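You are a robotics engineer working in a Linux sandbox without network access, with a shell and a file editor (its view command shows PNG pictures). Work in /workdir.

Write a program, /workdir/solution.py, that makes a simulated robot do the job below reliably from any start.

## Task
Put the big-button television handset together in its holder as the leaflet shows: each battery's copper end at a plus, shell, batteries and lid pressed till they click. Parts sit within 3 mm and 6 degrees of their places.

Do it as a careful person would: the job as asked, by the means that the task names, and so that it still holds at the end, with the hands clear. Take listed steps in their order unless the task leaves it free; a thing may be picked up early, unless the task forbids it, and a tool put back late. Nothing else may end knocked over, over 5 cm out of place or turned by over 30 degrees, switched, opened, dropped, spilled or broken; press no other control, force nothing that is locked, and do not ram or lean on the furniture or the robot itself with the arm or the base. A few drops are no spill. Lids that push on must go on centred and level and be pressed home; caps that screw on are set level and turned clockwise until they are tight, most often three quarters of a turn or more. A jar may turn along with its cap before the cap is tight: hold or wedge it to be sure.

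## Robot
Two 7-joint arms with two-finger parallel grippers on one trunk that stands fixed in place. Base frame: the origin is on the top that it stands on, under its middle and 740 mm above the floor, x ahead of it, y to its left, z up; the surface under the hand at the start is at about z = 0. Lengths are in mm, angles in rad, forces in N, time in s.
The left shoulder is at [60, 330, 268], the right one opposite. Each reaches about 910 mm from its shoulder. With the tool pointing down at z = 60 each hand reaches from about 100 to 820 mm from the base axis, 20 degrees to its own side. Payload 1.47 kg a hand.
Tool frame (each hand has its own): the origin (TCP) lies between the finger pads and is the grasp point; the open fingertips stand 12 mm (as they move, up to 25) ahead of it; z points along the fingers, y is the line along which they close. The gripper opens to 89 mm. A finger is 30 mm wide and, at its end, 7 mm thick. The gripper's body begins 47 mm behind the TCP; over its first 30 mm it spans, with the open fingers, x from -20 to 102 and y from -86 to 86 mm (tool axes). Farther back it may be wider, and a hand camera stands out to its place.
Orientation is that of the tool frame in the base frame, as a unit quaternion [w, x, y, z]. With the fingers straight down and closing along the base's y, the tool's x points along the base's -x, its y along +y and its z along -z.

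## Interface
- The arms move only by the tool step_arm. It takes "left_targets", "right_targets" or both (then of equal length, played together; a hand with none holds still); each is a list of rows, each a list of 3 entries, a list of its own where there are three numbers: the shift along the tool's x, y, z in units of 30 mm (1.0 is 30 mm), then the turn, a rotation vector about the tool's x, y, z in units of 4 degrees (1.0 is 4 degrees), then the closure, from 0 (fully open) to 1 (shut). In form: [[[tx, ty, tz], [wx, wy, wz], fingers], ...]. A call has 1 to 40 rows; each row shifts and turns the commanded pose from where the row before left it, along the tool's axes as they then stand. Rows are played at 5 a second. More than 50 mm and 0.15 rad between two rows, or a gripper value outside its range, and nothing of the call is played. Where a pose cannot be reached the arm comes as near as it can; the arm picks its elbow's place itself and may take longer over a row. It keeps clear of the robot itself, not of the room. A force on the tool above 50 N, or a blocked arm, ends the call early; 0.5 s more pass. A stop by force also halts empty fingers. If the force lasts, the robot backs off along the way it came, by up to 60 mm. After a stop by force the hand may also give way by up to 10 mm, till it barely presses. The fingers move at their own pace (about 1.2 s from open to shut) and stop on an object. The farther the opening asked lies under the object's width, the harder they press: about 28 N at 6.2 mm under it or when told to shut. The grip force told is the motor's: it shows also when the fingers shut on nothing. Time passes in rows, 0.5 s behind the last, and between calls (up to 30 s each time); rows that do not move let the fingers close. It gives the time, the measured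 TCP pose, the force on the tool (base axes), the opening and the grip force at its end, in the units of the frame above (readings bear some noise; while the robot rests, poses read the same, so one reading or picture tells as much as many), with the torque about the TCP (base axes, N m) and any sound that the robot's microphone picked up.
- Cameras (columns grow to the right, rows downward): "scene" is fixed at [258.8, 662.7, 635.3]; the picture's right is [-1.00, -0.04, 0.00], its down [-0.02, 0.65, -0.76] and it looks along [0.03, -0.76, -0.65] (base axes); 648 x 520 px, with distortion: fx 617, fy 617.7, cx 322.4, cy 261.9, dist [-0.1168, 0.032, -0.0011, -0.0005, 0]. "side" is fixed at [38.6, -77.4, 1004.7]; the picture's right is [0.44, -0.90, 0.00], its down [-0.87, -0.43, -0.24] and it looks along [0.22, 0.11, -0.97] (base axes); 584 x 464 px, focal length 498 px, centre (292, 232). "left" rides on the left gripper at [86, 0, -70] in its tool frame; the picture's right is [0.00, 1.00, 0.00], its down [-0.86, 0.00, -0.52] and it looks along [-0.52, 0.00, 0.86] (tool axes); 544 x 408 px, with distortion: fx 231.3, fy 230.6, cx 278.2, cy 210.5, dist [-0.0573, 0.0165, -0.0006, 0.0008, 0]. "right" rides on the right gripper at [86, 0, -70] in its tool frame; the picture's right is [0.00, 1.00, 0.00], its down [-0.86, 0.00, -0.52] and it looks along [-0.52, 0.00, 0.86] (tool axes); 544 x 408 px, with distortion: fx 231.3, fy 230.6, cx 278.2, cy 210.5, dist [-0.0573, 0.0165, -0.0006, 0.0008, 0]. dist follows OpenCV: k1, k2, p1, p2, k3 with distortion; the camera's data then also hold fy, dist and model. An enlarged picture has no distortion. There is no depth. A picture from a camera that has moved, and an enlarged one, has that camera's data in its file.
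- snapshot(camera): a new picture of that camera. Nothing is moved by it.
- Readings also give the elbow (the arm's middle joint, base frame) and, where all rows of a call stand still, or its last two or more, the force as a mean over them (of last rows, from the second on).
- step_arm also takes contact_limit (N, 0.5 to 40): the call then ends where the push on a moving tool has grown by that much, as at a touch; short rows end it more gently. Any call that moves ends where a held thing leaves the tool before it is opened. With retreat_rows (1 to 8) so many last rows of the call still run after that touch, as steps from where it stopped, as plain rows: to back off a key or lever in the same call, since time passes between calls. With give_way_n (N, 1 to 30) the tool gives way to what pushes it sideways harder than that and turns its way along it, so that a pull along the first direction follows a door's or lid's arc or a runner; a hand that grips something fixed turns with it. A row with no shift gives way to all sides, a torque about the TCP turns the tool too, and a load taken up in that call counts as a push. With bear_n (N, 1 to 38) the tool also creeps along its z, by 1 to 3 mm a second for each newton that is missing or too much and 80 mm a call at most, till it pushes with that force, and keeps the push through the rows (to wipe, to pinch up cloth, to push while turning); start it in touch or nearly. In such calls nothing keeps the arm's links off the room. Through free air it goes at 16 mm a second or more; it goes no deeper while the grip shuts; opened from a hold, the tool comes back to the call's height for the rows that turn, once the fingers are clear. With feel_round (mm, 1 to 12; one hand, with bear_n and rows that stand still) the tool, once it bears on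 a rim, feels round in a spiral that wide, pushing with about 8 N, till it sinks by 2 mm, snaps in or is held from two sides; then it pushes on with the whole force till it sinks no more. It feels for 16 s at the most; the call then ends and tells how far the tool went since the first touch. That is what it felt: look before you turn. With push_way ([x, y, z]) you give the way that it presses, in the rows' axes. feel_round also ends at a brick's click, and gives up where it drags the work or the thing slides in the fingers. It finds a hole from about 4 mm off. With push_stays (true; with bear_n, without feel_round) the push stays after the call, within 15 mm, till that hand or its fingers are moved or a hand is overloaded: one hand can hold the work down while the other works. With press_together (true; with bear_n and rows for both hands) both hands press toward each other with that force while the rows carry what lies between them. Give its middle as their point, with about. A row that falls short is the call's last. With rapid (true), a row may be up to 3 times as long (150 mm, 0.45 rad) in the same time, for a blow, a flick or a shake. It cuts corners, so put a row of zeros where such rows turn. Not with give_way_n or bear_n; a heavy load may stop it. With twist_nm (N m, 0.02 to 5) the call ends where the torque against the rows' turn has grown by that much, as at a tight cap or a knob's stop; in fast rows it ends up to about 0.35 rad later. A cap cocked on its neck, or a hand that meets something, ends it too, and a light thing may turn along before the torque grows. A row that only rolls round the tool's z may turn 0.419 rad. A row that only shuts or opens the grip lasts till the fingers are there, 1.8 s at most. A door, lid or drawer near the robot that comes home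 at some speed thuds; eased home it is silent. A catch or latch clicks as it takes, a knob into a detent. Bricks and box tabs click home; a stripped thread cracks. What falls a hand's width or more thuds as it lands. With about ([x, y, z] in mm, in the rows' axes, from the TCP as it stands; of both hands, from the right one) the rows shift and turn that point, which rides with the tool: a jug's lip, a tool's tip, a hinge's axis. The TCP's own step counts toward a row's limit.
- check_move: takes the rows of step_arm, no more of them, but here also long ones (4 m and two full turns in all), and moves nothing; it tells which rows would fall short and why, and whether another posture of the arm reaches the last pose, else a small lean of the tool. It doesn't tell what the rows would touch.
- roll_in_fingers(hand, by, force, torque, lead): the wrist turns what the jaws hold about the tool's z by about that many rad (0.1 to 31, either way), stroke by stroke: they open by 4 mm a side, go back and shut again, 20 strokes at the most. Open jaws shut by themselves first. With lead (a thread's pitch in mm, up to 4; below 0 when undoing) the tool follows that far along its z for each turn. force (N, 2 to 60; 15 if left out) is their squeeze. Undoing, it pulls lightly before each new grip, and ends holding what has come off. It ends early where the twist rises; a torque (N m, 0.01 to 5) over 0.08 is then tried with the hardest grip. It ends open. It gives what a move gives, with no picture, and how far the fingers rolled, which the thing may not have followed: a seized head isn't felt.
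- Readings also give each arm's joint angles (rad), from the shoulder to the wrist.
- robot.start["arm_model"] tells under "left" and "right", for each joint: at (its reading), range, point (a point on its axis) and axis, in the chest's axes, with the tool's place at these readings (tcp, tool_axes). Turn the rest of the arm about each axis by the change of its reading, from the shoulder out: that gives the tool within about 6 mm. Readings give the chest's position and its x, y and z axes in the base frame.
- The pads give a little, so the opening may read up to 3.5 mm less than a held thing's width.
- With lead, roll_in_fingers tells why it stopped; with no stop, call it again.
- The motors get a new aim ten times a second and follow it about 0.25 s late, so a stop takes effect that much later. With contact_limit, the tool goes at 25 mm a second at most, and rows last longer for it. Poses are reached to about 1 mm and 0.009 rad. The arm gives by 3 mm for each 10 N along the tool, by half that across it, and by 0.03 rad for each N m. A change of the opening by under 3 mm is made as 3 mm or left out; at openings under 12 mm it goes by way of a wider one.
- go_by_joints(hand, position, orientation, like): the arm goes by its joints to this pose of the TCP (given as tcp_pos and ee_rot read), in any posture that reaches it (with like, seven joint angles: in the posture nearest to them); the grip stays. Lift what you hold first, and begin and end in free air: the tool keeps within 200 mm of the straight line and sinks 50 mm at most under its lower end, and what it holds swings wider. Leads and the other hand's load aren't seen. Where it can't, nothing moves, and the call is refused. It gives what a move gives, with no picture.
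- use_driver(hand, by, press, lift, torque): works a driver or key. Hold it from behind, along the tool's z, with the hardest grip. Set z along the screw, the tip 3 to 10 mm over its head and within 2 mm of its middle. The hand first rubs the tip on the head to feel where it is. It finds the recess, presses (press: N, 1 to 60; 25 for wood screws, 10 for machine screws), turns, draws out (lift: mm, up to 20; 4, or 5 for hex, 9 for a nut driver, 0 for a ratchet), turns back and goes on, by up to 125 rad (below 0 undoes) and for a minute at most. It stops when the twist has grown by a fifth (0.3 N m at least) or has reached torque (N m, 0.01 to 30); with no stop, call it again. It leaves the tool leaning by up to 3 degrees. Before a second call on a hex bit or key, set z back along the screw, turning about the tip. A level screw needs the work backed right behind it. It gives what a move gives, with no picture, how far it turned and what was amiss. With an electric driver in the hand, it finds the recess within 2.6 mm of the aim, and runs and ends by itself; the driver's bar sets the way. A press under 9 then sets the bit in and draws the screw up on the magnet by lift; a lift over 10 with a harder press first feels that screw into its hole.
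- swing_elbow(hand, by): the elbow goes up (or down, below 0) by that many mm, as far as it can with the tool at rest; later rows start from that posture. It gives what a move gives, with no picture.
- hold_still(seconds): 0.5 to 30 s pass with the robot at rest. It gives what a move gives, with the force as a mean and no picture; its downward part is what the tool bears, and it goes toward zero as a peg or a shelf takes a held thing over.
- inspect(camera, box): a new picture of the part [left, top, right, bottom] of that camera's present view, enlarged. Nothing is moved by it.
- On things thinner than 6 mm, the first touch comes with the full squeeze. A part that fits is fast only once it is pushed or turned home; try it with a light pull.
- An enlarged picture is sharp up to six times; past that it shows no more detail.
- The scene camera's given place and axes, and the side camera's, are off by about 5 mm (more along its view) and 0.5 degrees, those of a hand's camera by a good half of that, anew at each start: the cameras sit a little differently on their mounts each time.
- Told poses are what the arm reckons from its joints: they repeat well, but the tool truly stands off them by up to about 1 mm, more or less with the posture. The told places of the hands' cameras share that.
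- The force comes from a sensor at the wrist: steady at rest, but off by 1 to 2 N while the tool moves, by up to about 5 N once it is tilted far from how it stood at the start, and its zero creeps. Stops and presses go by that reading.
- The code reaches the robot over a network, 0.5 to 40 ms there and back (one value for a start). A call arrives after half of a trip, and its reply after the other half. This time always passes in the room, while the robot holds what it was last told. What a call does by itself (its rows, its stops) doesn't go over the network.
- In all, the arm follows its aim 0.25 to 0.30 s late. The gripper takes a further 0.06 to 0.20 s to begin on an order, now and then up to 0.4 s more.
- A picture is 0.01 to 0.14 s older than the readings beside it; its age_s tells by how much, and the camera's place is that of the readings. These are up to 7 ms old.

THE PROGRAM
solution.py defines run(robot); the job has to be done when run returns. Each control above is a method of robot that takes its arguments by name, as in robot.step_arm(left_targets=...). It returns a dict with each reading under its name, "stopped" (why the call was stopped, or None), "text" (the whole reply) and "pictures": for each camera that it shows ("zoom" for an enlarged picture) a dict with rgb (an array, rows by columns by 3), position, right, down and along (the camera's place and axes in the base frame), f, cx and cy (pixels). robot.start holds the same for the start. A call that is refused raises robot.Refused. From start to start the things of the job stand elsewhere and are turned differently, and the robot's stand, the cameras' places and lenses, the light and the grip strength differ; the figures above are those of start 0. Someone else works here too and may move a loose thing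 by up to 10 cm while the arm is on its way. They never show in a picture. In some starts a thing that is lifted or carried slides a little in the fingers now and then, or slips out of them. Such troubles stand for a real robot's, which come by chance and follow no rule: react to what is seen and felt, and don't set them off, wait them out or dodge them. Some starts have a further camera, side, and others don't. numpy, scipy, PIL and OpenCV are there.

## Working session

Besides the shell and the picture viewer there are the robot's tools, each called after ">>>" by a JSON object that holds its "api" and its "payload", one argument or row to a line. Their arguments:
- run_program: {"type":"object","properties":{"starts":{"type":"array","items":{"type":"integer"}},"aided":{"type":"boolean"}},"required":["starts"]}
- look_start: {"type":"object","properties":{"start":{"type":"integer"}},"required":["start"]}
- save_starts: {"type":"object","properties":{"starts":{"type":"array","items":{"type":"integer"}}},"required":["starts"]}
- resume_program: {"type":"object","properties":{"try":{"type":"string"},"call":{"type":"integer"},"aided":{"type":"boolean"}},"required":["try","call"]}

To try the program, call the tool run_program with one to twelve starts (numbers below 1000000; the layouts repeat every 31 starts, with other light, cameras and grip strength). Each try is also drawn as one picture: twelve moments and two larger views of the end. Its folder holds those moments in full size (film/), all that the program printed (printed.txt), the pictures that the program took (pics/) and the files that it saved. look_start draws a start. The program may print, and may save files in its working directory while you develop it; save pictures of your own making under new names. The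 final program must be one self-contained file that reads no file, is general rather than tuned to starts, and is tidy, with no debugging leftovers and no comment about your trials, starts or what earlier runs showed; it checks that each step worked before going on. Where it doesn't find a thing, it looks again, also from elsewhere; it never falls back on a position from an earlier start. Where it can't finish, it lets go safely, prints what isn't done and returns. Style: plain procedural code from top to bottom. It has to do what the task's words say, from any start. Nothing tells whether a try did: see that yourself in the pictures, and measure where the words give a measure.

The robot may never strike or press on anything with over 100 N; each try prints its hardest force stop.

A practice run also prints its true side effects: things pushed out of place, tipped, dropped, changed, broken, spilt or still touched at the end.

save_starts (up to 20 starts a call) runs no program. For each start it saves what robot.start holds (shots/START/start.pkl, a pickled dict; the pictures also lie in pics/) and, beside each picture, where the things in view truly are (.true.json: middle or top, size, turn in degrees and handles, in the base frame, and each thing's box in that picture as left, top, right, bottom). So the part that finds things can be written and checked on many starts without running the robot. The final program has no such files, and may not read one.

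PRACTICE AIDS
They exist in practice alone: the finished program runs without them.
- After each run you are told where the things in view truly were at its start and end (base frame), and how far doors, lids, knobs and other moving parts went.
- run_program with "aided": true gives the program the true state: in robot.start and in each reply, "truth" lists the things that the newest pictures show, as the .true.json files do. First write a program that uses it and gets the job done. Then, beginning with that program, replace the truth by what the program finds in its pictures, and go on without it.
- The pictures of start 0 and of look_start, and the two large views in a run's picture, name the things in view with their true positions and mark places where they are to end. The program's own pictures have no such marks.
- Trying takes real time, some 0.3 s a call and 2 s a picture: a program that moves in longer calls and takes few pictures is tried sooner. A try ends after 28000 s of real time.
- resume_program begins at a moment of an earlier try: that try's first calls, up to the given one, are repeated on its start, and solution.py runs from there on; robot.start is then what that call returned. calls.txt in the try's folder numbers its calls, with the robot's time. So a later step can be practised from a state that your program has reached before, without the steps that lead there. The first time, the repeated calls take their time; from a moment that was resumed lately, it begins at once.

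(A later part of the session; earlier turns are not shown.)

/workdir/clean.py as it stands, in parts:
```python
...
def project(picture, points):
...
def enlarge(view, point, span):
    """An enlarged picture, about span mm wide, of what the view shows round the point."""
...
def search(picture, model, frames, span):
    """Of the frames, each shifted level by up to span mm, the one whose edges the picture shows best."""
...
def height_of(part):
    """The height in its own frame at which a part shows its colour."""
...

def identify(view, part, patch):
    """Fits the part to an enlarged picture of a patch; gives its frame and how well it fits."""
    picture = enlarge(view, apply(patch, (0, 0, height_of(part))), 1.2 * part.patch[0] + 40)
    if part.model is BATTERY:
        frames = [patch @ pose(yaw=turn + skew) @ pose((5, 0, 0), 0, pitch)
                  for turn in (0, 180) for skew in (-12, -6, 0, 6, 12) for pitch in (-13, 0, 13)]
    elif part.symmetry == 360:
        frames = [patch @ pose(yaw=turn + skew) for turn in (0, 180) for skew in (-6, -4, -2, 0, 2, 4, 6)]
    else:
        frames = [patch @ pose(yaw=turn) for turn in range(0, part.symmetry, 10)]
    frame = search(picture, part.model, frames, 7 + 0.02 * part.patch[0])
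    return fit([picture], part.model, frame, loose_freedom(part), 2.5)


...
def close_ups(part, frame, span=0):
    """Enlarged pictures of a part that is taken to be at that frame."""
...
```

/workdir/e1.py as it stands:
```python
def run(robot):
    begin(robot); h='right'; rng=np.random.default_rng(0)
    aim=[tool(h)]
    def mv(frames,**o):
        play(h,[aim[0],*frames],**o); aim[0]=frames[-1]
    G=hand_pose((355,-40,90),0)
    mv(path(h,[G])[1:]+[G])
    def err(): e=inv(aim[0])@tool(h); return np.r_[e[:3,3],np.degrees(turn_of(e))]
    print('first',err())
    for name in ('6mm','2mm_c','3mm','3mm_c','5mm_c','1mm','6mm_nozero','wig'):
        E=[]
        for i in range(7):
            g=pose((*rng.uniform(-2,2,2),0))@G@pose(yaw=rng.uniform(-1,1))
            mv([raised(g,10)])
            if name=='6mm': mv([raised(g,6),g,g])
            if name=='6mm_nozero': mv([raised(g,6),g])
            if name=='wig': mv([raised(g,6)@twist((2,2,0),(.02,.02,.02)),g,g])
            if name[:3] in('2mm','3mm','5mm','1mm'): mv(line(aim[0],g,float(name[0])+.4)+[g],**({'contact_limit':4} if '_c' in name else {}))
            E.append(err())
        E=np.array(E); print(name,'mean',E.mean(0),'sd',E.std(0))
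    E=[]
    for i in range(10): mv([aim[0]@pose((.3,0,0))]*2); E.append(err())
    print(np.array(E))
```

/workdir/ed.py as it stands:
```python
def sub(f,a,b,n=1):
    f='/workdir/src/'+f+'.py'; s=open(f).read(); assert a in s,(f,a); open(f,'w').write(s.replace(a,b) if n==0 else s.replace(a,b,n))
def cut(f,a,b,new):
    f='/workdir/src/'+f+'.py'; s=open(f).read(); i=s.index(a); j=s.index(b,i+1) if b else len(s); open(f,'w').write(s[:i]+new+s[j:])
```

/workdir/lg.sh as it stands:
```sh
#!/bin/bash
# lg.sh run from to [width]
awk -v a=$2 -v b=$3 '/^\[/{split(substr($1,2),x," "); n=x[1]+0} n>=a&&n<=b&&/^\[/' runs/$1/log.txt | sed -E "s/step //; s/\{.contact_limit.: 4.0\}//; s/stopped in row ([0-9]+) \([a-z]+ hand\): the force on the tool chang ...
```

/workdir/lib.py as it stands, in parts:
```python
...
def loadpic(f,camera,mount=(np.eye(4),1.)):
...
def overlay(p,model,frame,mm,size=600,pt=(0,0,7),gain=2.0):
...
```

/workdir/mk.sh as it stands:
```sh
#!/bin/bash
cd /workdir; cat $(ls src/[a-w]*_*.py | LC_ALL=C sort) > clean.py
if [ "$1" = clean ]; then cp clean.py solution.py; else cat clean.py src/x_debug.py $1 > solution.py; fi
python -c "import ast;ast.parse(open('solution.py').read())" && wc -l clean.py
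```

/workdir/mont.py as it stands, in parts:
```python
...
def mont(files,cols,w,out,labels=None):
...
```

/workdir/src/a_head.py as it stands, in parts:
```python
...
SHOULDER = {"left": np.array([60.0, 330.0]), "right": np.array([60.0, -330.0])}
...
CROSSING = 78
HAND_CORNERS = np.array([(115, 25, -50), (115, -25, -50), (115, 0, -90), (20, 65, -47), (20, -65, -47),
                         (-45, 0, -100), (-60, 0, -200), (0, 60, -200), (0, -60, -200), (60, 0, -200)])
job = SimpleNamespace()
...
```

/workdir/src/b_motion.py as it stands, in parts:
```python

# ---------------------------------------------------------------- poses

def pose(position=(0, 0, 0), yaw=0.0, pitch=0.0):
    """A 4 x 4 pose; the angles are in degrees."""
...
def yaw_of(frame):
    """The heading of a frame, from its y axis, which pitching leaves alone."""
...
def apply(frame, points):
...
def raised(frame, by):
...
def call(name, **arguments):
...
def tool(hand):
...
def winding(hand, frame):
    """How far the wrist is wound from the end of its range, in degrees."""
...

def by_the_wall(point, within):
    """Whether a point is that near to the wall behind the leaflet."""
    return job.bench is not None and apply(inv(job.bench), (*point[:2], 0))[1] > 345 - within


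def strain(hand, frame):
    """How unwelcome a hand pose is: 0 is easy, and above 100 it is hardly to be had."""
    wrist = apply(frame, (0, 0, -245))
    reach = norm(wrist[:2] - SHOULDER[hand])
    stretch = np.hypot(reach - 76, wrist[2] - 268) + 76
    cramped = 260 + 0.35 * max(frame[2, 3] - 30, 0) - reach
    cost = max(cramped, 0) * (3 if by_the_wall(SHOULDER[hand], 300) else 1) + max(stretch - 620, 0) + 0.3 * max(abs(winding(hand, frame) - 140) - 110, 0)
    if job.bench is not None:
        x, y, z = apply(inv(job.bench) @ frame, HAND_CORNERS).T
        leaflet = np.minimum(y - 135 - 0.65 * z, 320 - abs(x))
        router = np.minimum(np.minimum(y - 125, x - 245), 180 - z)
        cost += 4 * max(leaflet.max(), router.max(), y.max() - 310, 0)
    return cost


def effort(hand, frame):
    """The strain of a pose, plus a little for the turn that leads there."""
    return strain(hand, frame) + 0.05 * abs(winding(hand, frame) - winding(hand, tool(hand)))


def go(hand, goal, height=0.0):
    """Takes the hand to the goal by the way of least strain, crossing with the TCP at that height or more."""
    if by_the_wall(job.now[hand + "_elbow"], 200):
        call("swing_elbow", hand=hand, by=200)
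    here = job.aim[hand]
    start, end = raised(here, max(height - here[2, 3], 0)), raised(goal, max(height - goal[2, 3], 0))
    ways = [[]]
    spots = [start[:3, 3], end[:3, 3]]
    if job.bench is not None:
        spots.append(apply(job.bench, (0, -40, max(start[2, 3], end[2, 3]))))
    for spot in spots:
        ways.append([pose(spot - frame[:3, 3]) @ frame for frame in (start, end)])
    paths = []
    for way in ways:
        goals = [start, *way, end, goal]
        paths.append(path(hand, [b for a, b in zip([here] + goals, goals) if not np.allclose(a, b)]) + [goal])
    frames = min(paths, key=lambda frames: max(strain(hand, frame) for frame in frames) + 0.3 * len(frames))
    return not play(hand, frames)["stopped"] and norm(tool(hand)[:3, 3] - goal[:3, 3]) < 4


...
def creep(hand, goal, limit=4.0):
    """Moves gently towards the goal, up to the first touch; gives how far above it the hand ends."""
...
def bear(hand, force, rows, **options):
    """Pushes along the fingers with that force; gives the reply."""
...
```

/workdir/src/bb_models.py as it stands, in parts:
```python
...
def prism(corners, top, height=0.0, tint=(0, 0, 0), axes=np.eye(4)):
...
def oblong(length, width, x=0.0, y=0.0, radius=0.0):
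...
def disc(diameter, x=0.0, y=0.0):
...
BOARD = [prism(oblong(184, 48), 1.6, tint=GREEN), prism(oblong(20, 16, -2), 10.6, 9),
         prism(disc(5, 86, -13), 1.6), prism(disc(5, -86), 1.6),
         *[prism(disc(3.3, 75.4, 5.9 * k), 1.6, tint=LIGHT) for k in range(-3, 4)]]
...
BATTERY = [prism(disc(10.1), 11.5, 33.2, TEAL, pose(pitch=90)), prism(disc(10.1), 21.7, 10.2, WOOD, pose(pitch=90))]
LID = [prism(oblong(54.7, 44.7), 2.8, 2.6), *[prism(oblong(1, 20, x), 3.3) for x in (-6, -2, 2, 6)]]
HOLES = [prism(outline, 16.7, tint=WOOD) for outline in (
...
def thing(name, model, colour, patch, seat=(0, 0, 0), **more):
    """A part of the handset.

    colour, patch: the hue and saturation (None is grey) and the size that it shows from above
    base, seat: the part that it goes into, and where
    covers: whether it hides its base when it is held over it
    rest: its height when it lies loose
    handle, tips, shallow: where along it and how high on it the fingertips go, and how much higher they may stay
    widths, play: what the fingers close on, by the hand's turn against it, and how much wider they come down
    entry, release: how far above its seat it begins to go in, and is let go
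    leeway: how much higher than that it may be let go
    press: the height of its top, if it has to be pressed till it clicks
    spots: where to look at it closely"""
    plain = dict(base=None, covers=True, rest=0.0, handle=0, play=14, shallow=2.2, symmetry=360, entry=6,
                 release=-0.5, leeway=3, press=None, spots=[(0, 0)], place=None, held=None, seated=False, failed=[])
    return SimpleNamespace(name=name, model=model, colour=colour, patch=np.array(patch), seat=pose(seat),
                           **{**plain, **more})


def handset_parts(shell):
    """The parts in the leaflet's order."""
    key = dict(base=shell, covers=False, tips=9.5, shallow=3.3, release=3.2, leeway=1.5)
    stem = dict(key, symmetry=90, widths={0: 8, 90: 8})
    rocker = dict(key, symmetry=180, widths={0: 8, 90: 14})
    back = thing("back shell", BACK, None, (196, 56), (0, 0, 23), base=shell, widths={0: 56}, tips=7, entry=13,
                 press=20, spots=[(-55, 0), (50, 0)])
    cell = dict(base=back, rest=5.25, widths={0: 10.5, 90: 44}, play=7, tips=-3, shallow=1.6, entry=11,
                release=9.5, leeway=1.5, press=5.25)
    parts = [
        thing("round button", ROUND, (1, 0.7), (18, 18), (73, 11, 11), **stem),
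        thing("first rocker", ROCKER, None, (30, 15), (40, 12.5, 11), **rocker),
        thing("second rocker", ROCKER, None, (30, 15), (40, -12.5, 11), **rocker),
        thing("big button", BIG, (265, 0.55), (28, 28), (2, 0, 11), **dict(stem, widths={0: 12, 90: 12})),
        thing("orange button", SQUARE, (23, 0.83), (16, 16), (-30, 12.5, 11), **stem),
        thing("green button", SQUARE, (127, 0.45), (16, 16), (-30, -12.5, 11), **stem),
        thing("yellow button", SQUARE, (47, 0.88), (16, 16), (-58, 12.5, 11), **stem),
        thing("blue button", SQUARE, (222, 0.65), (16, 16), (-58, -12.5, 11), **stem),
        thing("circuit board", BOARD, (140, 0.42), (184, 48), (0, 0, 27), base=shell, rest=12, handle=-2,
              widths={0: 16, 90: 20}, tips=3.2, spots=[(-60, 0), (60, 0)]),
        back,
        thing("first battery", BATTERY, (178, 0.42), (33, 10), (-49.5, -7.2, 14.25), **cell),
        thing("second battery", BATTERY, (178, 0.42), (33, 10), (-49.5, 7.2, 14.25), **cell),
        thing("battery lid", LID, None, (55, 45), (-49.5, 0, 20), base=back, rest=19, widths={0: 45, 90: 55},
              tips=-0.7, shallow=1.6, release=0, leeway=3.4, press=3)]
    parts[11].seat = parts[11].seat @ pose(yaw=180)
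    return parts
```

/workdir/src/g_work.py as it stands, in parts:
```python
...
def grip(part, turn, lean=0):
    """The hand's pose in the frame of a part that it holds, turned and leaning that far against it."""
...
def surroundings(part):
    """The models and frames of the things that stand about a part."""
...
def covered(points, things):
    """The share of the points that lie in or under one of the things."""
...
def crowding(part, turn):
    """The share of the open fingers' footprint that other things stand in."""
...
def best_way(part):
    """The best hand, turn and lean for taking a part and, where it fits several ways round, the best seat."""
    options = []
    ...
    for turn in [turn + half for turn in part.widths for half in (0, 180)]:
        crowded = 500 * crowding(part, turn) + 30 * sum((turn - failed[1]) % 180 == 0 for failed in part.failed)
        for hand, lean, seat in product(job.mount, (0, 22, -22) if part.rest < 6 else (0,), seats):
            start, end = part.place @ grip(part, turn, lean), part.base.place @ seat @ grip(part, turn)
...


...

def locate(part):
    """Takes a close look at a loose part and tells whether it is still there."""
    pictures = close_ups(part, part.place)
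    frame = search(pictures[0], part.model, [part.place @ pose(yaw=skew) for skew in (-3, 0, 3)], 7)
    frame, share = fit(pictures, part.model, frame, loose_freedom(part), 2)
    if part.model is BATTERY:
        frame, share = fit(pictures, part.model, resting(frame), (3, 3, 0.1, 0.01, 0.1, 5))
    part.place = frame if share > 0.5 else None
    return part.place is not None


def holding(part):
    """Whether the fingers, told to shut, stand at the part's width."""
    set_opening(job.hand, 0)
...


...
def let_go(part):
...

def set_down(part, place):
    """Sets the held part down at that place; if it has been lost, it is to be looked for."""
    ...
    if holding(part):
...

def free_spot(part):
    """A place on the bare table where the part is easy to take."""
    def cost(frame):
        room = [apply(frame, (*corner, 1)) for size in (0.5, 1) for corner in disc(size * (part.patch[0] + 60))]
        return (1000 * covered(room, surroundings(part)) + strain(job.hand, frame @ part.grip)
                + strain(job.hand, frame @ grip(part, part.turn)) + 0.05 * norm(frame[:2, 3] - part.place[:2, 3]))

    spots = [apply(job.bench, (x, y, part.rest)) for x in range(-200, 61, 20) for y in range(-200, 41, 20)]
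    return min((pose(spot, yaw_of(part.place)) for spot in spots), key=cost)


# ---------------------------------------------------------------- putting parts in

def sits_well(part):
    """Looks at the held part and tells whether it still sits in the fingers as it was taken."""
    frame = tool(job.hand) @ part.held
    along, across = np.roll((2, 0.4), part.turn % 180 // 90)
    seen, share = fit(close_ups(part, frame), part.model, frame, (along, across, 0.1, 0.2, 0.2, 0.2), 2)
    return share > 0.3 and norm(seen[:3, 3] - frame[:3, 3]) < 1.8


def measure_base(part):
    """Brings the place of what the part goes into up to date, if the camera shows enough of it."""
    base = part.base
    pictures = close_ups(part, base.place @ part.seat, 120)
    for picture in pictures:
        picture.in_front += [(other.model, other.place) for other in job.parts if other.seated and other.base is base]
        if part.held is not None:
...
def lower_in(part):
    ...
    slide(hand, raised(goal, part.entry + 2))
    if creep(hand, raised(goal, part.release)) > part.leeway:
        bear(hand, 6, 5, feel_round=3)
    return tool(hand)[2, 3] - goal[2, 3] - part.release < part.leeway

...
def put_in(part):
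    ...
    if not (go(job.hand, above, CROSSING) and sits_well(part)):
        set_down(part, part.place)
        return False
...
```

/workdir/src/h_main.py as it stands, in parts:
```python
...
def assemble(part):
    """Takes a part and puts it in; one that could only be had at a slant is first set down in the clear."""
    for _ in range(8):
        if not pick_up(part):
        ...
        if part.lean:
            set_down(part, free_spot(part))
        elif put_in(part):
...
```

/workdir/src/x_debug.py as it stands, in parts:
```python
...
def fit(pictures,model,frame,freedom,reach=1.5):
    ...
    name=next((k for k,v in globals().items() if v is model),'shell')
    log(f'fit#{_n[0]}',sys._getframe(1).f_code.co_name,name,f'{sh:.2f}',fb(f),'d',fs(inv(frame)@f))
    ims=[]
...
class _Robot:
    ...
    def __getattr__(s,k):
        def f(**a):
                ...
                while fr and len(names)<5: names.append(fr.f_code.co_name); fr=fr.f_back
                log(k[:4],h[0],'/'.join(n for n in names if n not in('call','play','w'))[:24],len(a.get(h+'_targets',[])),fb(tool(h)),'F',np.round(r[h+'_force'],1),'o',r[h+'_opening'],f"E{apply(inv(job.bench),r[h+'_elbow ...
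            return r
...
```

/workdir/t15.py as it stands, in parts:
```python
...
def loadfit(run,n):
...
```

```bash
cd /workdir && ./lg.sh 015_start14 60 84 200 | grep "plan\|FAIL\|locate\|creep\|identify RO" | head -20; rm -f v/a.png; python - <<'E'
from mont import mont
mont(['runs/015_start9/fit088.jpg','runs/015_start10/fit068.jpg','runs/015_start12/fit090.jpg','shots/14/pics/000_scene.png'],4,480,'v/a.png')
E
```

```text
[61 57s] ==== plan first rocker right 270 0 (-76.73,-232.23,0.02 y-167.89 t0.0,0.0)
[63 61s] fit#29 locate ROCKER 0.47 (-76.54,-231.58,-0.06 y-168.33 t0.0,0.0) d (-0.13,0.27,-0.08 y-0.44 t-0.0,-0.0)
[63 61s] !!!! FAILED locate first rocker
[64 62s] GO FAILED right (0.00,-69.62,249.81 y90.00 t15.0,0.0) at (-75.77,-231.75,100.41 y101.41 t0.9,0.1) [ 2.97 -1.53 -1.3 2.62 -1.3 1.66 -0.87] [357.1, -330.1, 293.8] time_s: 62.2
[68 64s] fit#30 identify ROCKER 0.32 (-223.74,208.98,0.02 y-163.69 t-0.0,0.0) d (1.42,-0.12,0.01 y6.57 t-0.0,0.0)
[69 64s] fit#31 identify ROCKER 0.25 (339.76,160.24,0.05 y-60.52 t-0.0,0.0) d (0.05,0.07,0.03 y-0.98 t-0.0,0.0)
[72 66s] fit#32 identify ROCKER 0.25 (53.36,136.49,0.01 y-178.95 t0.0,-0.0) d (-1.05,0.05,-0.01 y0.25 t0.0,-0.0)
[75 69s] fit#33 identify ROCKER 0.21 (312.69,164.47,0.00 y-80.12 t-0.0,0.0) d (0.48,0.19,-0.01 y-1.10 t-0.0,0.0)
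[76 69s] fit#34 identify ROCKER 0.94 (-77.41,-231.67,0.06 y11.98 t-0.0,-0.0) d (0.39,0.15,0.05 y3.68 t-0.0,-0.0)
[76 69s] ==== plan first rocker right 90 0 (-77.41,-231.67,0.06 y11.98 t-0.0,-0.0)
[77 73s] GO FAILED right (-77.39,-231.66,69.86 y101.98 t0.0,0.0) at (-76.07,-230.15,80.21 y101.98 t0.2,-0.1) [ 2.9 -1.23 -1.38 2.66 -1.24 1.35 -0.94] [336.9, -344.9, 376.0] time_s: 73.0
[77 73s] ==== plan first rocker right 0 0 (-77.41,-231.67,0.06 y11.98 t-0.0,-0.0)
[78 74s] GO FAILED right (-77.39,-231.66,69.86 y11.98 t0.0,-0.0) at (-76.07,-230.15,80.21 y101.98 t0.2,-0.1) [ 2.9 -1.23 -1.38 2.66 -1.24 1.35 -0.94] [336.9, -344.9, 376.0] time_s: 74.2
[78 74s] ==== plan first rocker right 270 0 (-77.41,-231.67,0.06 y11.98 t-0.0,-0.0)
[79 76s] GO FAILED right (-77.39,-231.66,69.86 y-78.02 t-0.0,-0.0) at (-76.07,-230.15,80.11 y101.98 t0.2,-0.1) [ 2.9 -1.23 -1.38 2.66 -1.24 1.35 -0.94] [336.9, -344.9, 376.0] time_s: 75.5
[79 76s] ==== plan first rocker right 180 0 (-77.41,-231.67,0.06 y11.98 t-0.0,-0.0)
[80 78s] GO FAILED right (-77.39,-231.66,69.86 y-168.02 t-0.0,0.0) at (-77.57,-231.25,78.81 y155.30 t-0.0,-0.2) [ 2.93 -1.33 -1.38 2.65 -1.29 1.45 -1.83] [346.9, -338.1, 347.9] time_s: 77.6
[80 78s] ==== plan first rocker right 90 0 (-77.41,-231.67,0.06 y11.98 t-0.0,-0.0)
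[81 80s] GO FAILED right (-77.39,-231.66,69.86 y101.98 t0.0,0.0) at (-76.97,-231.25,74.61 y102.33 t0.1,-0.1) [ 2.91 -1.23 -1.4 2.66 -1.26 1.34 -0.94] [337.0, -342.1, 376.1] time_s: 79.8
[81 80s] ==== plan first rocker right 0 0 (-77.41,-231.67,0.06 y11.98 t-0.0,-0.0)
```

View /workdir/v/a.png

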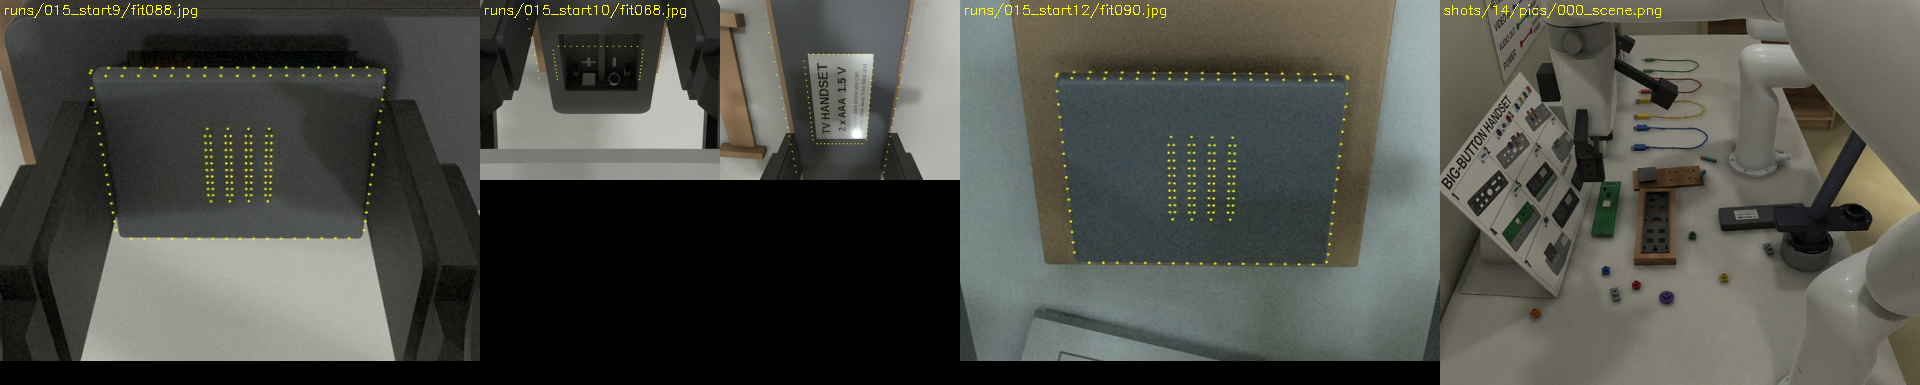

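```bash
cd /workdir && cat > t16.py <<'E'
from t15 import *
ims=[]
for n in (98,102,103):
    pics,name,model,frame,_,_,f,bench,tl=loadfit('011_start0',n)
    p=pics[0]
    for m in ([prism(oblong(54.7,44.7),2.8)],):
        for dz in (0,2):
            g,sh=fit(pics,m,raised(f,dz),(3,3,3,.1,.1,2),1.5); print(n,dz,(inv(bench)@g)[:3,3],round(sh,2))
    ims.append(overlay(p,[prism(oblong(54.7,44.7),2.8,2.6)],f,36,480,(27 if (inv(f)@p.pose)[0,3]>0 else -27,20,2),2.6))
p=loadpic('shots/14/pics/000_scene','scene'); im=br(p.rgb)
for z in range(0,400,50):
    for u in project(p,[(*c,z) for c in disc(100)]): cv2.circle(im,tuple(u.astype(int).tolist()),1,(0,255,255),-1)
ims.append(im[100:400,330:630])
mont(ims,4,480,'v/a.png')
E
rm -f v/a.png; python t16.py; ls shots/*/pics/000_side.png | wc -l
```

```text
98 0 [173.35  57.26  18.18] 1.0
98 2 [173.39  57.26  18.22] 1.0
102 0 [-49.24  -0.01  43.27] 0.91
102 2 [-49.22  -0.01  43.3 ] 0.91
103 0 [-48.79   0.66  42.26] 0.88
103 2 [-48.85   0.66  42.28] 0.83
31
```

View /workdir/v/a.png

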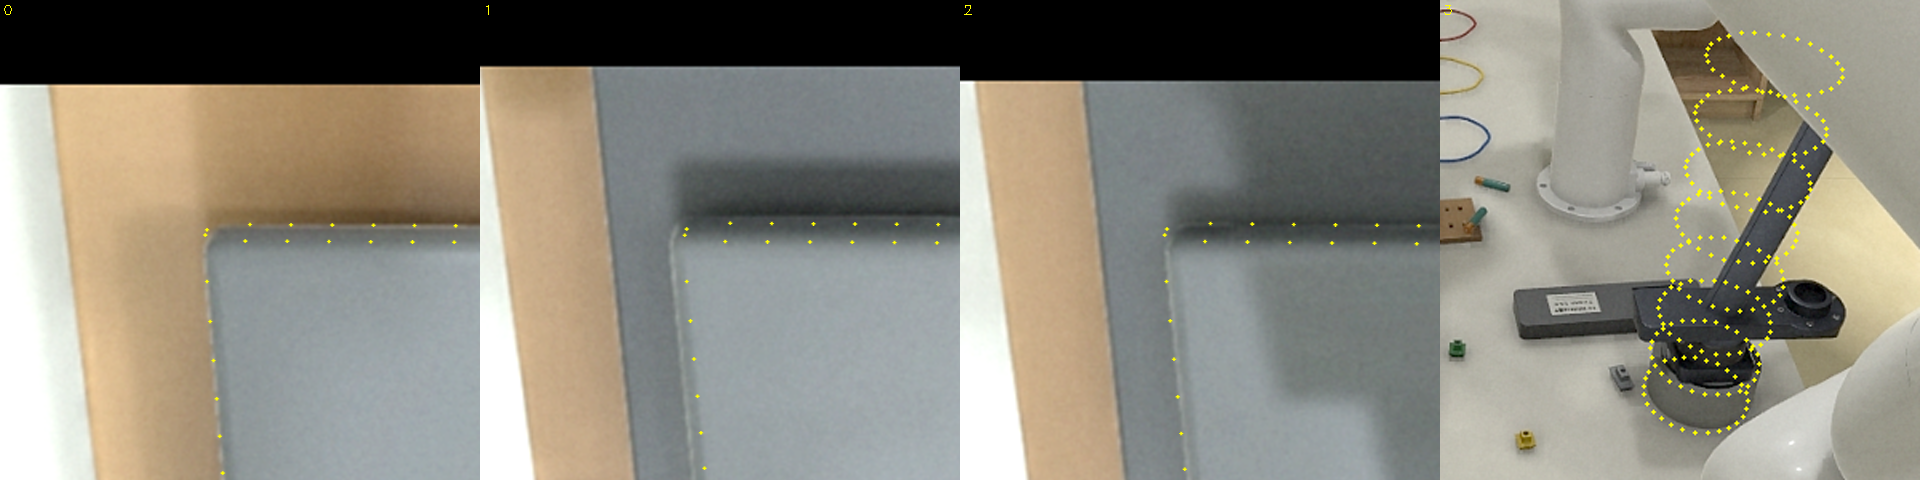

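```bash
cd /workdir && python - <<'E'
from ed import *
sub('bb_models','LID = [prism(oblong(54.7, 44.7), 2.8, 2.6), *[prism(oblong(1, 20, x), 3.3) for x in (-6, -2, 2, 6)]]','LID = [prism(oblong(54.7, 44.7), 3, 2.6)]')
sub('bb_models','rest=19, widths={0: 45, 90: 55},\n              tips=-0.7, shallow=1.6, release=0, leeway=3.4, press=3)','foot=3.7, rest=17.8,\n              widths={0: 45, 90: 55}, tips=-1, shallow=1.6, release=0, leeway=2.6, press=3.4)')
sub('bb_models','dict(base=back, rest=5.25,','dict(base=back, foot=5.25, rest=5.25,')
sub('bb_models','covers=True, rest=0.0','covers=True, foot=0.0, rest=0.0')
sub('bb_models','    rest: its height when it lies loose','    foot, rest: its height on the bare table, and where it is laid out')
sub('b_motion','''    if by_the_wall(job.now[hand + "_elbow"], 200):
        call("swing_elbow", hand=hand, by=200)
''','''    raise_elbow(hand)
''')
sub('b_motion','def go(','''def raise_elbow(hand):
    """Keeps the elbow over the line from the shoulder to the wrist, away from the wall and the joints' limits."""
    out = apply(tool(hand), (0, 0, -245))[:2] - SHOULDER[hand]
    if abs(np.linalg.det([out / norm(out), job.now[hand + "_elbow"][:2] - SHOULDER[hand]])) > 45:
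        call("swing_elbow", hand=hand, by=300)


def go(''')
cut('b_motion','def by_the_wall','def effort','''def strain(hand, frame):
    """How unwelcome a hand pose is: 0 is easy, and above 100 it is hardly to be had."""
    wrist, corners = apply(frame, (0, 0, -245)), apply(frame, HAND_CORNERS)
    reach = norm(wrist[:2] - SHOULDER[hand])
    stretch = np.hypot(reach - 76, wrist[2] - 268) + 76
    cramped = max(260 + 0.35 * max(frame[2, 3] - 30, 0) - reach, 0)
    mast = 60 - norm(corners[:, :2], axis=1).min()
    cost = cramped + max(stretch - 620, 0) + 4 * max(mast, 0) + 0.3 * max(abs(winding(hand, frame) - 140) - 110, 0)
    if job.bench is not None:
        x, y, z = apply(inv(job.bench), corners).T
        leaflet = np.minimum(y - 135 - 0.65 * z, 320 - abs(x))
        router = np.minimum(np.minimum(y - 125, x - 245), 180 - z)
        shoulder_by_wall = apply(inv(job.bench), (*SHOULDER[hand], 0))[1] > 45
        cost += 4 * max(leaflet.max(), router.max(), y.max() - 310, 0) + 2 * cramped * shoulder_by_wall
    return cost


''')
cut('e_find','def identify','','''def along_sight(picture, point, z):
    """The point at height z that the picture shows in the same spot as the given one."""
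    eye = picture.pose[:3, 3]
    return eye + (point - eye) * (z - eye[2]) / (point[2] - eye[2])


def lies(picture, part, frame):
    """The ways in which a part that shows at that frame may be lying, each with its freedom."""
    if part.model is BATTERY:
        return [(pose(along_sight(picture, frame[:3, 3], z), yaw_of(frame), slope),
                 (5, 5, 0.2 + bool(slope), 0.01, 0.1 + bool(slope), 10))
                for z, slope in ((5.25, 0), (13.25, 0), (9.9, 12.7), (9.9, -12.7))]
    return [(frame, (5, 5, 5 if part is job.shell else 0.15, 0.1, 0.1, 10))]


def match(pictures, part, frame, turns, span):
    """The best fit of a part that lies within span mm of the frame, turned about so far; gives frame and share."""
    fits = []
    for lying, freedom in lies(pictures[0], part, frame):
        frames = [pose(lying[:3, 3], turn) @ pose(-lying[:3, 3]) @ lying for turn in turns]
        fits.append(fit(pictures, part.model, search(pictures[0], part.model, frames, span), freedom, 2.2))
    return max(fits, key=lambda entry: entry[1])


def identify(view, part, patch):
    """Fits the part to an enlarged picture of a patch; gives its frame and how well it fits."""
    picture = enlarge(view, apply(patch, (0, 0, height_of(part))), 1.2 * part.patch[0] + 40)
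    if part.model is BATTERY:
        return max((match([picture], part, patch @ pose(yaw=turn) @ pose((5, 0, 0)), range(-12, 13, 4), 8)
                    for turn in (0, 180)), key=lambda entry: entry[1])
    turns = range(0, part.symmetry, 10)
    if part.symmetry == 360:
        turns = [turn + skew for turn in (0, 180) for skew in range(-6, 7, 2)]
    return match([picture], part, patch, turns, 7 + 0.02 * part.patch[0])
''')
cut('g_work','def locate','def holding','''def locate(part):
    """Takes a close look at a loose part and tells whether it is still there."""
    frame, share = match(close_ups(part, part.place), part, part.place, (-4, 0, 4), 7)
    part.place = frame if share > 0.45 else None
    return part.place is not None


''')
cut('g_work','def set_down','# ------','''def free_spot(part):
    """A place on the bare table where the part is easy to take."""
    def cost(frame):
        room = [(x, y, 1 - part.foot) for x, y in product(*[np.linspace(-1, 1, 9) * (size / 2 + 30)
                                                            for size in part.patch])]
        return (2000 * covered(apply(frame, room), surroundings(part)) + strain(job.hand, frame @ part.grip)
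                + strain(job.hand, frame @ grip(part, part.turn)) + 0.05 * norm(frame[:2, 3] - part.place[:2, 3]))

    far_end = 80 - part.patch[0] / 2
    spots = [apply(job.bench, (x, y, part.foot)) for x in np.arange(-200, far_end, 20) for y in range(-190, 31, 20)]
    return min((pose(spot, yaw_of(part.place)) for spot in spots), key=cost)


def set_down(part):
    """Sets the held part down on the bare table; if it has been lost, it is to be looked for."""
    place = free_spot(part)
    goal = place @ inv(part.held)
    part.place = None
    if holding(part):
        go(job.hand, raised(goal, 15), CROSSING)
    if holding(part):
        creep(job.hand, raised(goal, -1))
        part.place = pose((*(tool(job.hand) - goal)[:2, 3], 0)) @ place
    let_go(part)


''')
sub('g_work','set_down(part, part.place)','set_down(part)',0)
sub('h_main','set_down(part, part.place)','set_down(part)',0)
sub('h_main','set_down(part, free_spot(part))','set_down(part)',0)
sub('h_main','range(8)','range(10)')
sub('g_work','''        crowded = 500 * crowding(part, turn) + 30 * sum((turn - failed[1]) % 180 == 0 for failed in part.failed)''',
'''        crowded = (500 * crowding(part, turn) + 0.6 * part.widths[turn % 180]
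                   + 30 * sum((turn - failed[1]) % 180 == 0 for failed in part.failed))''')
sub('g_work','(0, 22, -22) if part.rest < 6 else (0,)','(0, 22, -22) if part.tips != -1 else (0,)')
sub('g_work','(0, 22, -22) if part.tips != -1 else (0,)','(0,) if part.model in (BOARD, LID) else (0, 22, -22)')
sub('g_work','(0,) if part.model in (BOARD, LID) else (0, 22, -22)','(0, 22, -22) if part.rest == part.foot else (0,)')
sub('g_work','''    if creep(hand, raised(goal, part.release)) > part.leeway:
        bear(hand, 6, 5, feel_round=3)
    return tool(hand)[2, 3] - goal[2, 3] - part.release < part.leeway''','''    if creep(hand, raised(goal, part.release)) > part.leeway:
        bear(hand, 6, 5, feel_round=3)
    return tool(hand)[2, 3] - goal[2, 3] - part.release < part.leeway + 0.4''')
sub('x_debug','''f"E{apply(inv(job.bench),r[h+'_elbow'])[1]:.0f}" if job.bench is not None and by_the_wall(r[h+'_elbow'],250) else \'\',''','''"J%.1f,%.1f,%.1f"%tuple(r[h+'_joint angles'][:3]),''')
sub('x_debug',"sys._getframe(1).f_code.co_name,name","(sys._getframe(1).f_code.co_name if sys._getframe(1).f_code.co_name!='match' else sys._getframe(2).f_code.co_name),name")
E
./mk.sh
```

```text
991 clean.py
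```

>>> {"api": "run_program", "payload": {
  "starts": [14,10,9,2]
}}

```text
start 14: the program ran to its end; ended at 464 s after 348 calls; force stops 1, the hardest at 50 N; side effects: none; picture: runs/016_start14/film.png
truly, at the start (base frame, mm): round button middle [339.0, 78.0, 8.0], turned -100.0 degrees; rocker button middle [73.0, -13.0, 8.0], turned 102.0 degrees; rocker button middle [378.0, 99.0, 8.0], turned 108.0 degrees; big round button middle [282.0, 107.0, 8.0], turned -55.0 degrees; square button middle [519.0, 143.0, 8.0], turned 141.0 degrees; square button middle [228.0, -56.0, 8.0], turned 175.0 degrees; square button middle [172.0, 63.0, 8.0], turned -81.0 degrees; square button middle [402.0, 40.0, 8.0], turned -172.0 degrees; circuit board middle [419.0, -149.0, 17.0], turned -90.0 degrees; handset back shell middle [69.0, -108.0, 10.0], turned 4.0 degrees; copper-ended battery middle [201.0, -258.0, 13.0], turned 61.0 degrees; copper-ended battery middle [176.0, -343.0, 5.0], turned -27.0 degrees; battery lid middle [332.0, -259.0, 18.0], turned -83.0 degrees; router middle [524.0, -388.0, 80.0], turned -90.0 degrees; handset leaflet middle [570.0, -110.0, 133.0], turned -94.0 degrees; video plug middle [358.0, -403.0, 6.0], turned -90.0 degrees
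truly, at the end (base frame, mm): round button middle [317.0, -162.0, 19.0], turned -90.0 degrees; rocker button middle [318.0, -130.0, 19.0], turned 90.0 degrees; rocker button middle [293.0, -129.0, 19.0], turned 89.0 degrees; big round button middle [306.0, -91.0, 19.0], turned -89.0 degrees; square button middle [318.0, -59.0, 19.0], turned -180.0 degrees; square button middle [293.0, -59.0, 19.0], turned -180.0 degrees; square button middle [318.0, -31.0, 19.0], turned -90.0 degrees; square button middle [293.0, -31.0, 19.0], turned 180.0 degrees; circuit board middle [306.0, -89.0, 32.0], turned -90.0 degrees; handset back shell middle [306.0, -89.0, 33.0], turned -90.0 degrees; copper-ended battery middle [201.0, -258.0, 13.0], turned 61.0 degrees; copper-ended battery middle [176.0, -343.0, 5.0], turned -27.0 degrees; battery lid middle [332.0, -259.0, 18.0], turned -83.0 degrees; battery rest middle [282.0, -265.0, 9.0], turned -83.0 degrees; handset front shell middle [306.0, -89.0, 24.0], turned -90.0 degrees; video lead middle [244.0, -455.0, 3.0]
62 locate round button fit43; 91 set_down first rocker; 138 grasp orange button fit62; 147 grasp orange button fit63; 154 grasp orange button fit64; 161 grasp orange button fit65; 237 go None; 243 go None; 249 go None; 255 go None; 261 go None; 319 go None; 322 go None; 326 go None; 329 go None; 332 go None; 335 go None; 338 go None; 341 go None; 344 go None; 347 go None; Stopped: the first battery would not go in. Not fitted: first battery, second battery, battery lid
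348 go None;

start 10: the program ran to its end; ended at 398 s after 306 calls; force stops 0; side effects: none; picture: runs/016_start10/film.png
truly, at the start (base frame, mm): round button middle [346.0, 118.0, 8.0], turned -113.0 degrees; rocker button middle [222.0, 160.0, 8.0], turned -161.0 degrees; rocker button middle [434.0, 254.0, 8.0], turned 134.0 degrees; big round button middle [288.0, 128.0, 8.0], turned -87.0 degrees; square button middle [443.0, 201.0, 8.0], turned 90.0 degrees; square button middle [287.0, 86.0, 8.0], turned 41.0 degrees; square button middle [343.0, 260.0, 8.0], turned -17.0 degrees; square button middle [370.0, 162.0, 8.0], turned 175.0 degrees; circuit board middle [449.0, -56.0, 17.0], turned -95.0 degrees; handset back shell middle [216.0, -51.0, 10.0], turned -63.0 degrees; copper-ended battery middle [263.0, -238.0, 13.0], turned -96.0 degrees; copper-ended battery middle [312.0, -180.0, 5.0], turned -166.0 degrees; battery lid middle [372.0, -249.0, 18.0], turned -96.0 degrees; handset leaflet middle [609.0, -55.0, 133.0], turned -90.0 degrees; ribbed rest middle [449.0, -56.0, 6.0], turned -95.0 degrees; handset front shell middle [355.0, -40.0, 24.0], turned -90.0 degrees
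truly, at the end (base frame, mm): round button middle [367.0, -113.0, 19.0], turned 180.0 degrees; rocker button middle [368.0, -80.0, 19.0], turned -90.0 degrees; rocker button middle [343.0, -80.0, 19.0], turned 90.0 degrees; big round button middle [356.0, -42.0, 19.0], turned -89.0 degrees; square button middle [368.0, -10.0, 19.0], turned 90.0 degrees; square button middle [343.0, -10.0, 19.0], turned 0.0 degrees; square button middle [368.0, 18.0, 19.0], turned -90.0 degrees; square button middle [343.0, 18.0, 19.0], turned -179.0 degrees; circuit board middle [356.0, -41.0, 32.0], turned -90.0 degrees; handset back shell middle [356.0, -40.0, 33.0], turned -90.0 degrees; copper-ended battery middle [362.0, 9.0, 37.0], turned 90.0 degrees; copper-ended battery middle [348.0, 9.0, 37.0], turned -90.0 degrees; battery lid middle [355.0, 9.0, 44.0], turned -89.0 degrees; video lead middle [294.0, -405.0, 3.0]
91 locate second rocker fit53; The handset is put together.

start 9: the program ran to its end; ended at 90 s after 82 calls; force stops 0; side effects: none; picture: runs/016_start9/film.png
truly, at the start (base frame, mm): round button middle [406.0, 141.0, 8.0], turned -125.0 degrees; rocker button middle [227.0, 164.0, 8.0], turned 42.0 degrees; rocker button middle [277.0, 129.0, 8.0], turned -32.0 degrees; big round button middle [452.0, 65.0, 8.0], turned -114.0 degrees; square button middle [440.0, 210.0, 8.0], turned 95.0 degrees; square button middle [252.0, 74.0, 8.0], turned -79.0 degrees; square button middle [385.0, 101.0, 8.0], turned -82.0 degrees; square button middle [344.0, 114.0, 8.0], turned 160.0 degrees; circuit board middle [449.0, -94.0, 17.0], turned -84.0 degrees; handset back shell middle [176.0, -35.0, 10.0], turned -24.0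 degrees; copper-ended battery middle [168.0, -246.0, 5.0], turned -106.0 degrees; copper-ended battery middle [294.0, -228.0, 13.0], turned -90.0 degrees; battery lid middle [360.0, -216.0, 18.0], turned -97.0 degrees; handset front shell middle [355.0, -40.0, 24.0], turned -90.0 degrees; ribbed rest middle [449.0, -94.0, 6.0], turned -84.0 degrees; battery rest middle [310.0, -210.0, 9.0], turned -97.0 degrees
truly, at the end (base frame, mm): round button middle [366.0, -113.0, 19.0], turned -176.0 degrees; rocker button middle [227.0, 164.0, 8.0], turned 42.0 degrees; rocker button middle [277.0, 129.0, 8.0], turned -32.0 degrees; big round button middle [452.0, 65.0, 8.0], turned -114.0 degrees; square button middle [440.0, 210.0, 8.0], turned 95.0 degrees; square button middle [252.0, 74.0, 8.0], turned -79.0 degrees; square button middle [385.0, 101.0, 8.0], turned -82.0 degrees; square button middle [344.0, 114.0, 8.0], turned 160.0 degrees; circuit board middle [449.0, -94.0, 17.0], turned -84.0 degrees; handset back shell middle [176.0, -35.0, 10.0], turned -24.0 degrees; copper-ended battery middle [168.0, -246.0, 5.0], turned -106.0 degrees; copper-ended battery middle [294.0, -228.0, 13.0], turned -90.0 degrees; battery lid middle [360.0, -216.0, 18.0], turned -97.0 degrees; network plug middle [410.0, -523.0, 7.0], turned -90.0 degrees; video lead middle [293.0, -405.0, 3.0]
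56 go the held thing left th; 60 set_down round button; Stopped: the round button was not found. Not fitted: round button, first rocker, second rocker, big button, orange button, green button, yellow button, blue button, circuit board, back shell, first battery, second battery, battery lid

start 2: the program ran to its end; ended at 174 s after 140 calls; force stops 0; side effects: none; picture: runs/016_start2/film.png
truly, at the start (base frame, mm): round button middle [454.0, 145.0, 8.0], turned 14.0 degrees; rocker button middle [191.0, 158.0, 8.0], turned -78.0 degrees; rocker button middle [410.0, 200.0, 8.0], turned -99.0 degrees; big round button middle [249.0, 50.0, 8.0], turned -96.0 degrees; square button middle [333.0, 224.0, 8.0], turned 122.0 degrees; square button middle [171.0, 61.0, 8.0], turned -119.0 degrees; square button middle [320.0, 161.0, 8.0], turned 109.0 degrees; square button middle [487.0, 105.0, 8.0], turned -105.0 degrees; circuit board middle [474.0, -20.0, 17.0], turned -86.0 degrees; handset back shell middle [183.0, -101.0, 10.0], turned 105.0 degrees; copper-ended battery middle [337.0, -322.0, 5.0], turned -55.0 degrees; copper-ended battery middle [363.0, -216.0, 13.0], turned -100.0 degrees; battery lid middle [427.0, -228.0, 18.0], turned -100.0 degrees; handset front shell middle [355.0, -40.0, 24.0], turned -90.0 degrees; battery rest middle [378.0, -219.0, 9.0], turned -100.0 degrees; ribbed rest middle [474.0, -20.0, 6.0], turned -86.0 degrees
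truly, at the end (base frame, mm): round button middle [366.0, -113.0, 19.0], turned 1.0 degrees; rocker button middle [299.0, 12.0, 8.0], turned -82.0 degrees; rocker button middle [410.0, 200.0, 8.0], turned -99.0 degrees; big round button middle [249.0, 50.0, 8.0], turned -96.0 degrees; square button middle [333.0, 224.0, 8.0], turned 122.0 degrees; square button middle [171.0, 61.0, 8.0], turned -119.0 degrees; square button middle [320.0, 161.0, 8.0], turned 109.0 degrees; square button middle [487.0, 105.0, 8.0], turned -105.0 degrees; circuit board middle [474.0, -20.0, 17.0], turned -86.0 degrees; handset back shell middle [183.0, -101.0, 10.0], turned 105.0 degrees; copper-ended battery middle [337.0, -322.0, 5.0], turned -55.0 degrees; copper-ended battery middle [363.0, -216.0, 13.0], turned -100.0 degrees; battery lid middle [427.0, -228.0, 18.0], turned -100.0 degrees; network plug middle [410.0, -523.0, 7.0], turned -90.0 degrees; video lead middle [294.0, -405.0, 3.0]
72 go the held thing left th; 76 set_down first rocker; 87 grasp first rocker fit46; 93 grasp first rocker fit47; 99 grasp first rocker fit48; 105 grasp first rocker fit49; 111 grasp first rocker fit50; 114 go None; 119 grasp first rocker fit51; 125 grasp first rocker fit52; 131 grasp first rocker fit53; 137 grasp first rocker fit54; Stopped: the first rocker would not go in. Not fitted: first rocker, second rocker, big button, orange button, green button, yellow button, blue button, circuit board, back shell, first battery, second battery, battery lid
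```

```bash
cd /workdir; ls; wc -l src/*; cat mk.sh; cat lg.sh
```

```text
cal0.npy
cal1.py
cal2.py
calL.npy
calR.npy
clean.py
ds.py
e1.py
ed.py
exp1.py
fit0.py
fv.py
ins.py
lg.sh
lib.py
lib0.py
m2.py
mk.sh
mont.py
mounts.pkl
old_collect.py
pics
rect.py
rs.py
runs
shots
solution.py
src
src_011
start0
t1.py
t10.py
t11.py
t12.py
t13.py
t14.py
t15.py
t16.py
t2.py
t3.py
t4.py
t5.py
t6.py
t7.py
t8.py
t9.py
truth.py
v
   21 src/a_head.py
  196 src/b_motion.py
   97 src/bb_models.py
   66 src/c_camera.py
  130 src/d_fit.py
   88 src/e_find.py
  136 src/f_look.py
  207 src/g_work.py
   50 src/h_main.py
   65 src/x_debug.py
 1056 total
#!/bin/bash
cd /workdir; cat $(ls src/[a-w]*_*.py | LC_ALL=C sort) > clean.py
if [ "$1" = clean ]; then cp clean.py solution.py; else cat clean.py src/x_debug.py $1 > solution.py; fi
python -c "import ast;ast.parse(open('solution.py').read())" && wc -l clean.py
#!/bin/bash
# lg.sh run from to [width]
awk -v a=$2 -v b=$3 '/^\[/{split(substr($1,2),x," "); n=x[1]+0} n>=a&&n<=b&&/^\[/' runs/$1/log.txt | sed -E "s/step //; s/\{.contact_limit.: 4.0\}//; s/stopped in row ([0-9]+) \([a-z]+ hand\): the force on the tool changed.*/TOUCH \1/; s/\/assem[a-z]*//; s/ +/ /g" | cut -c1-${4:-150}
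```

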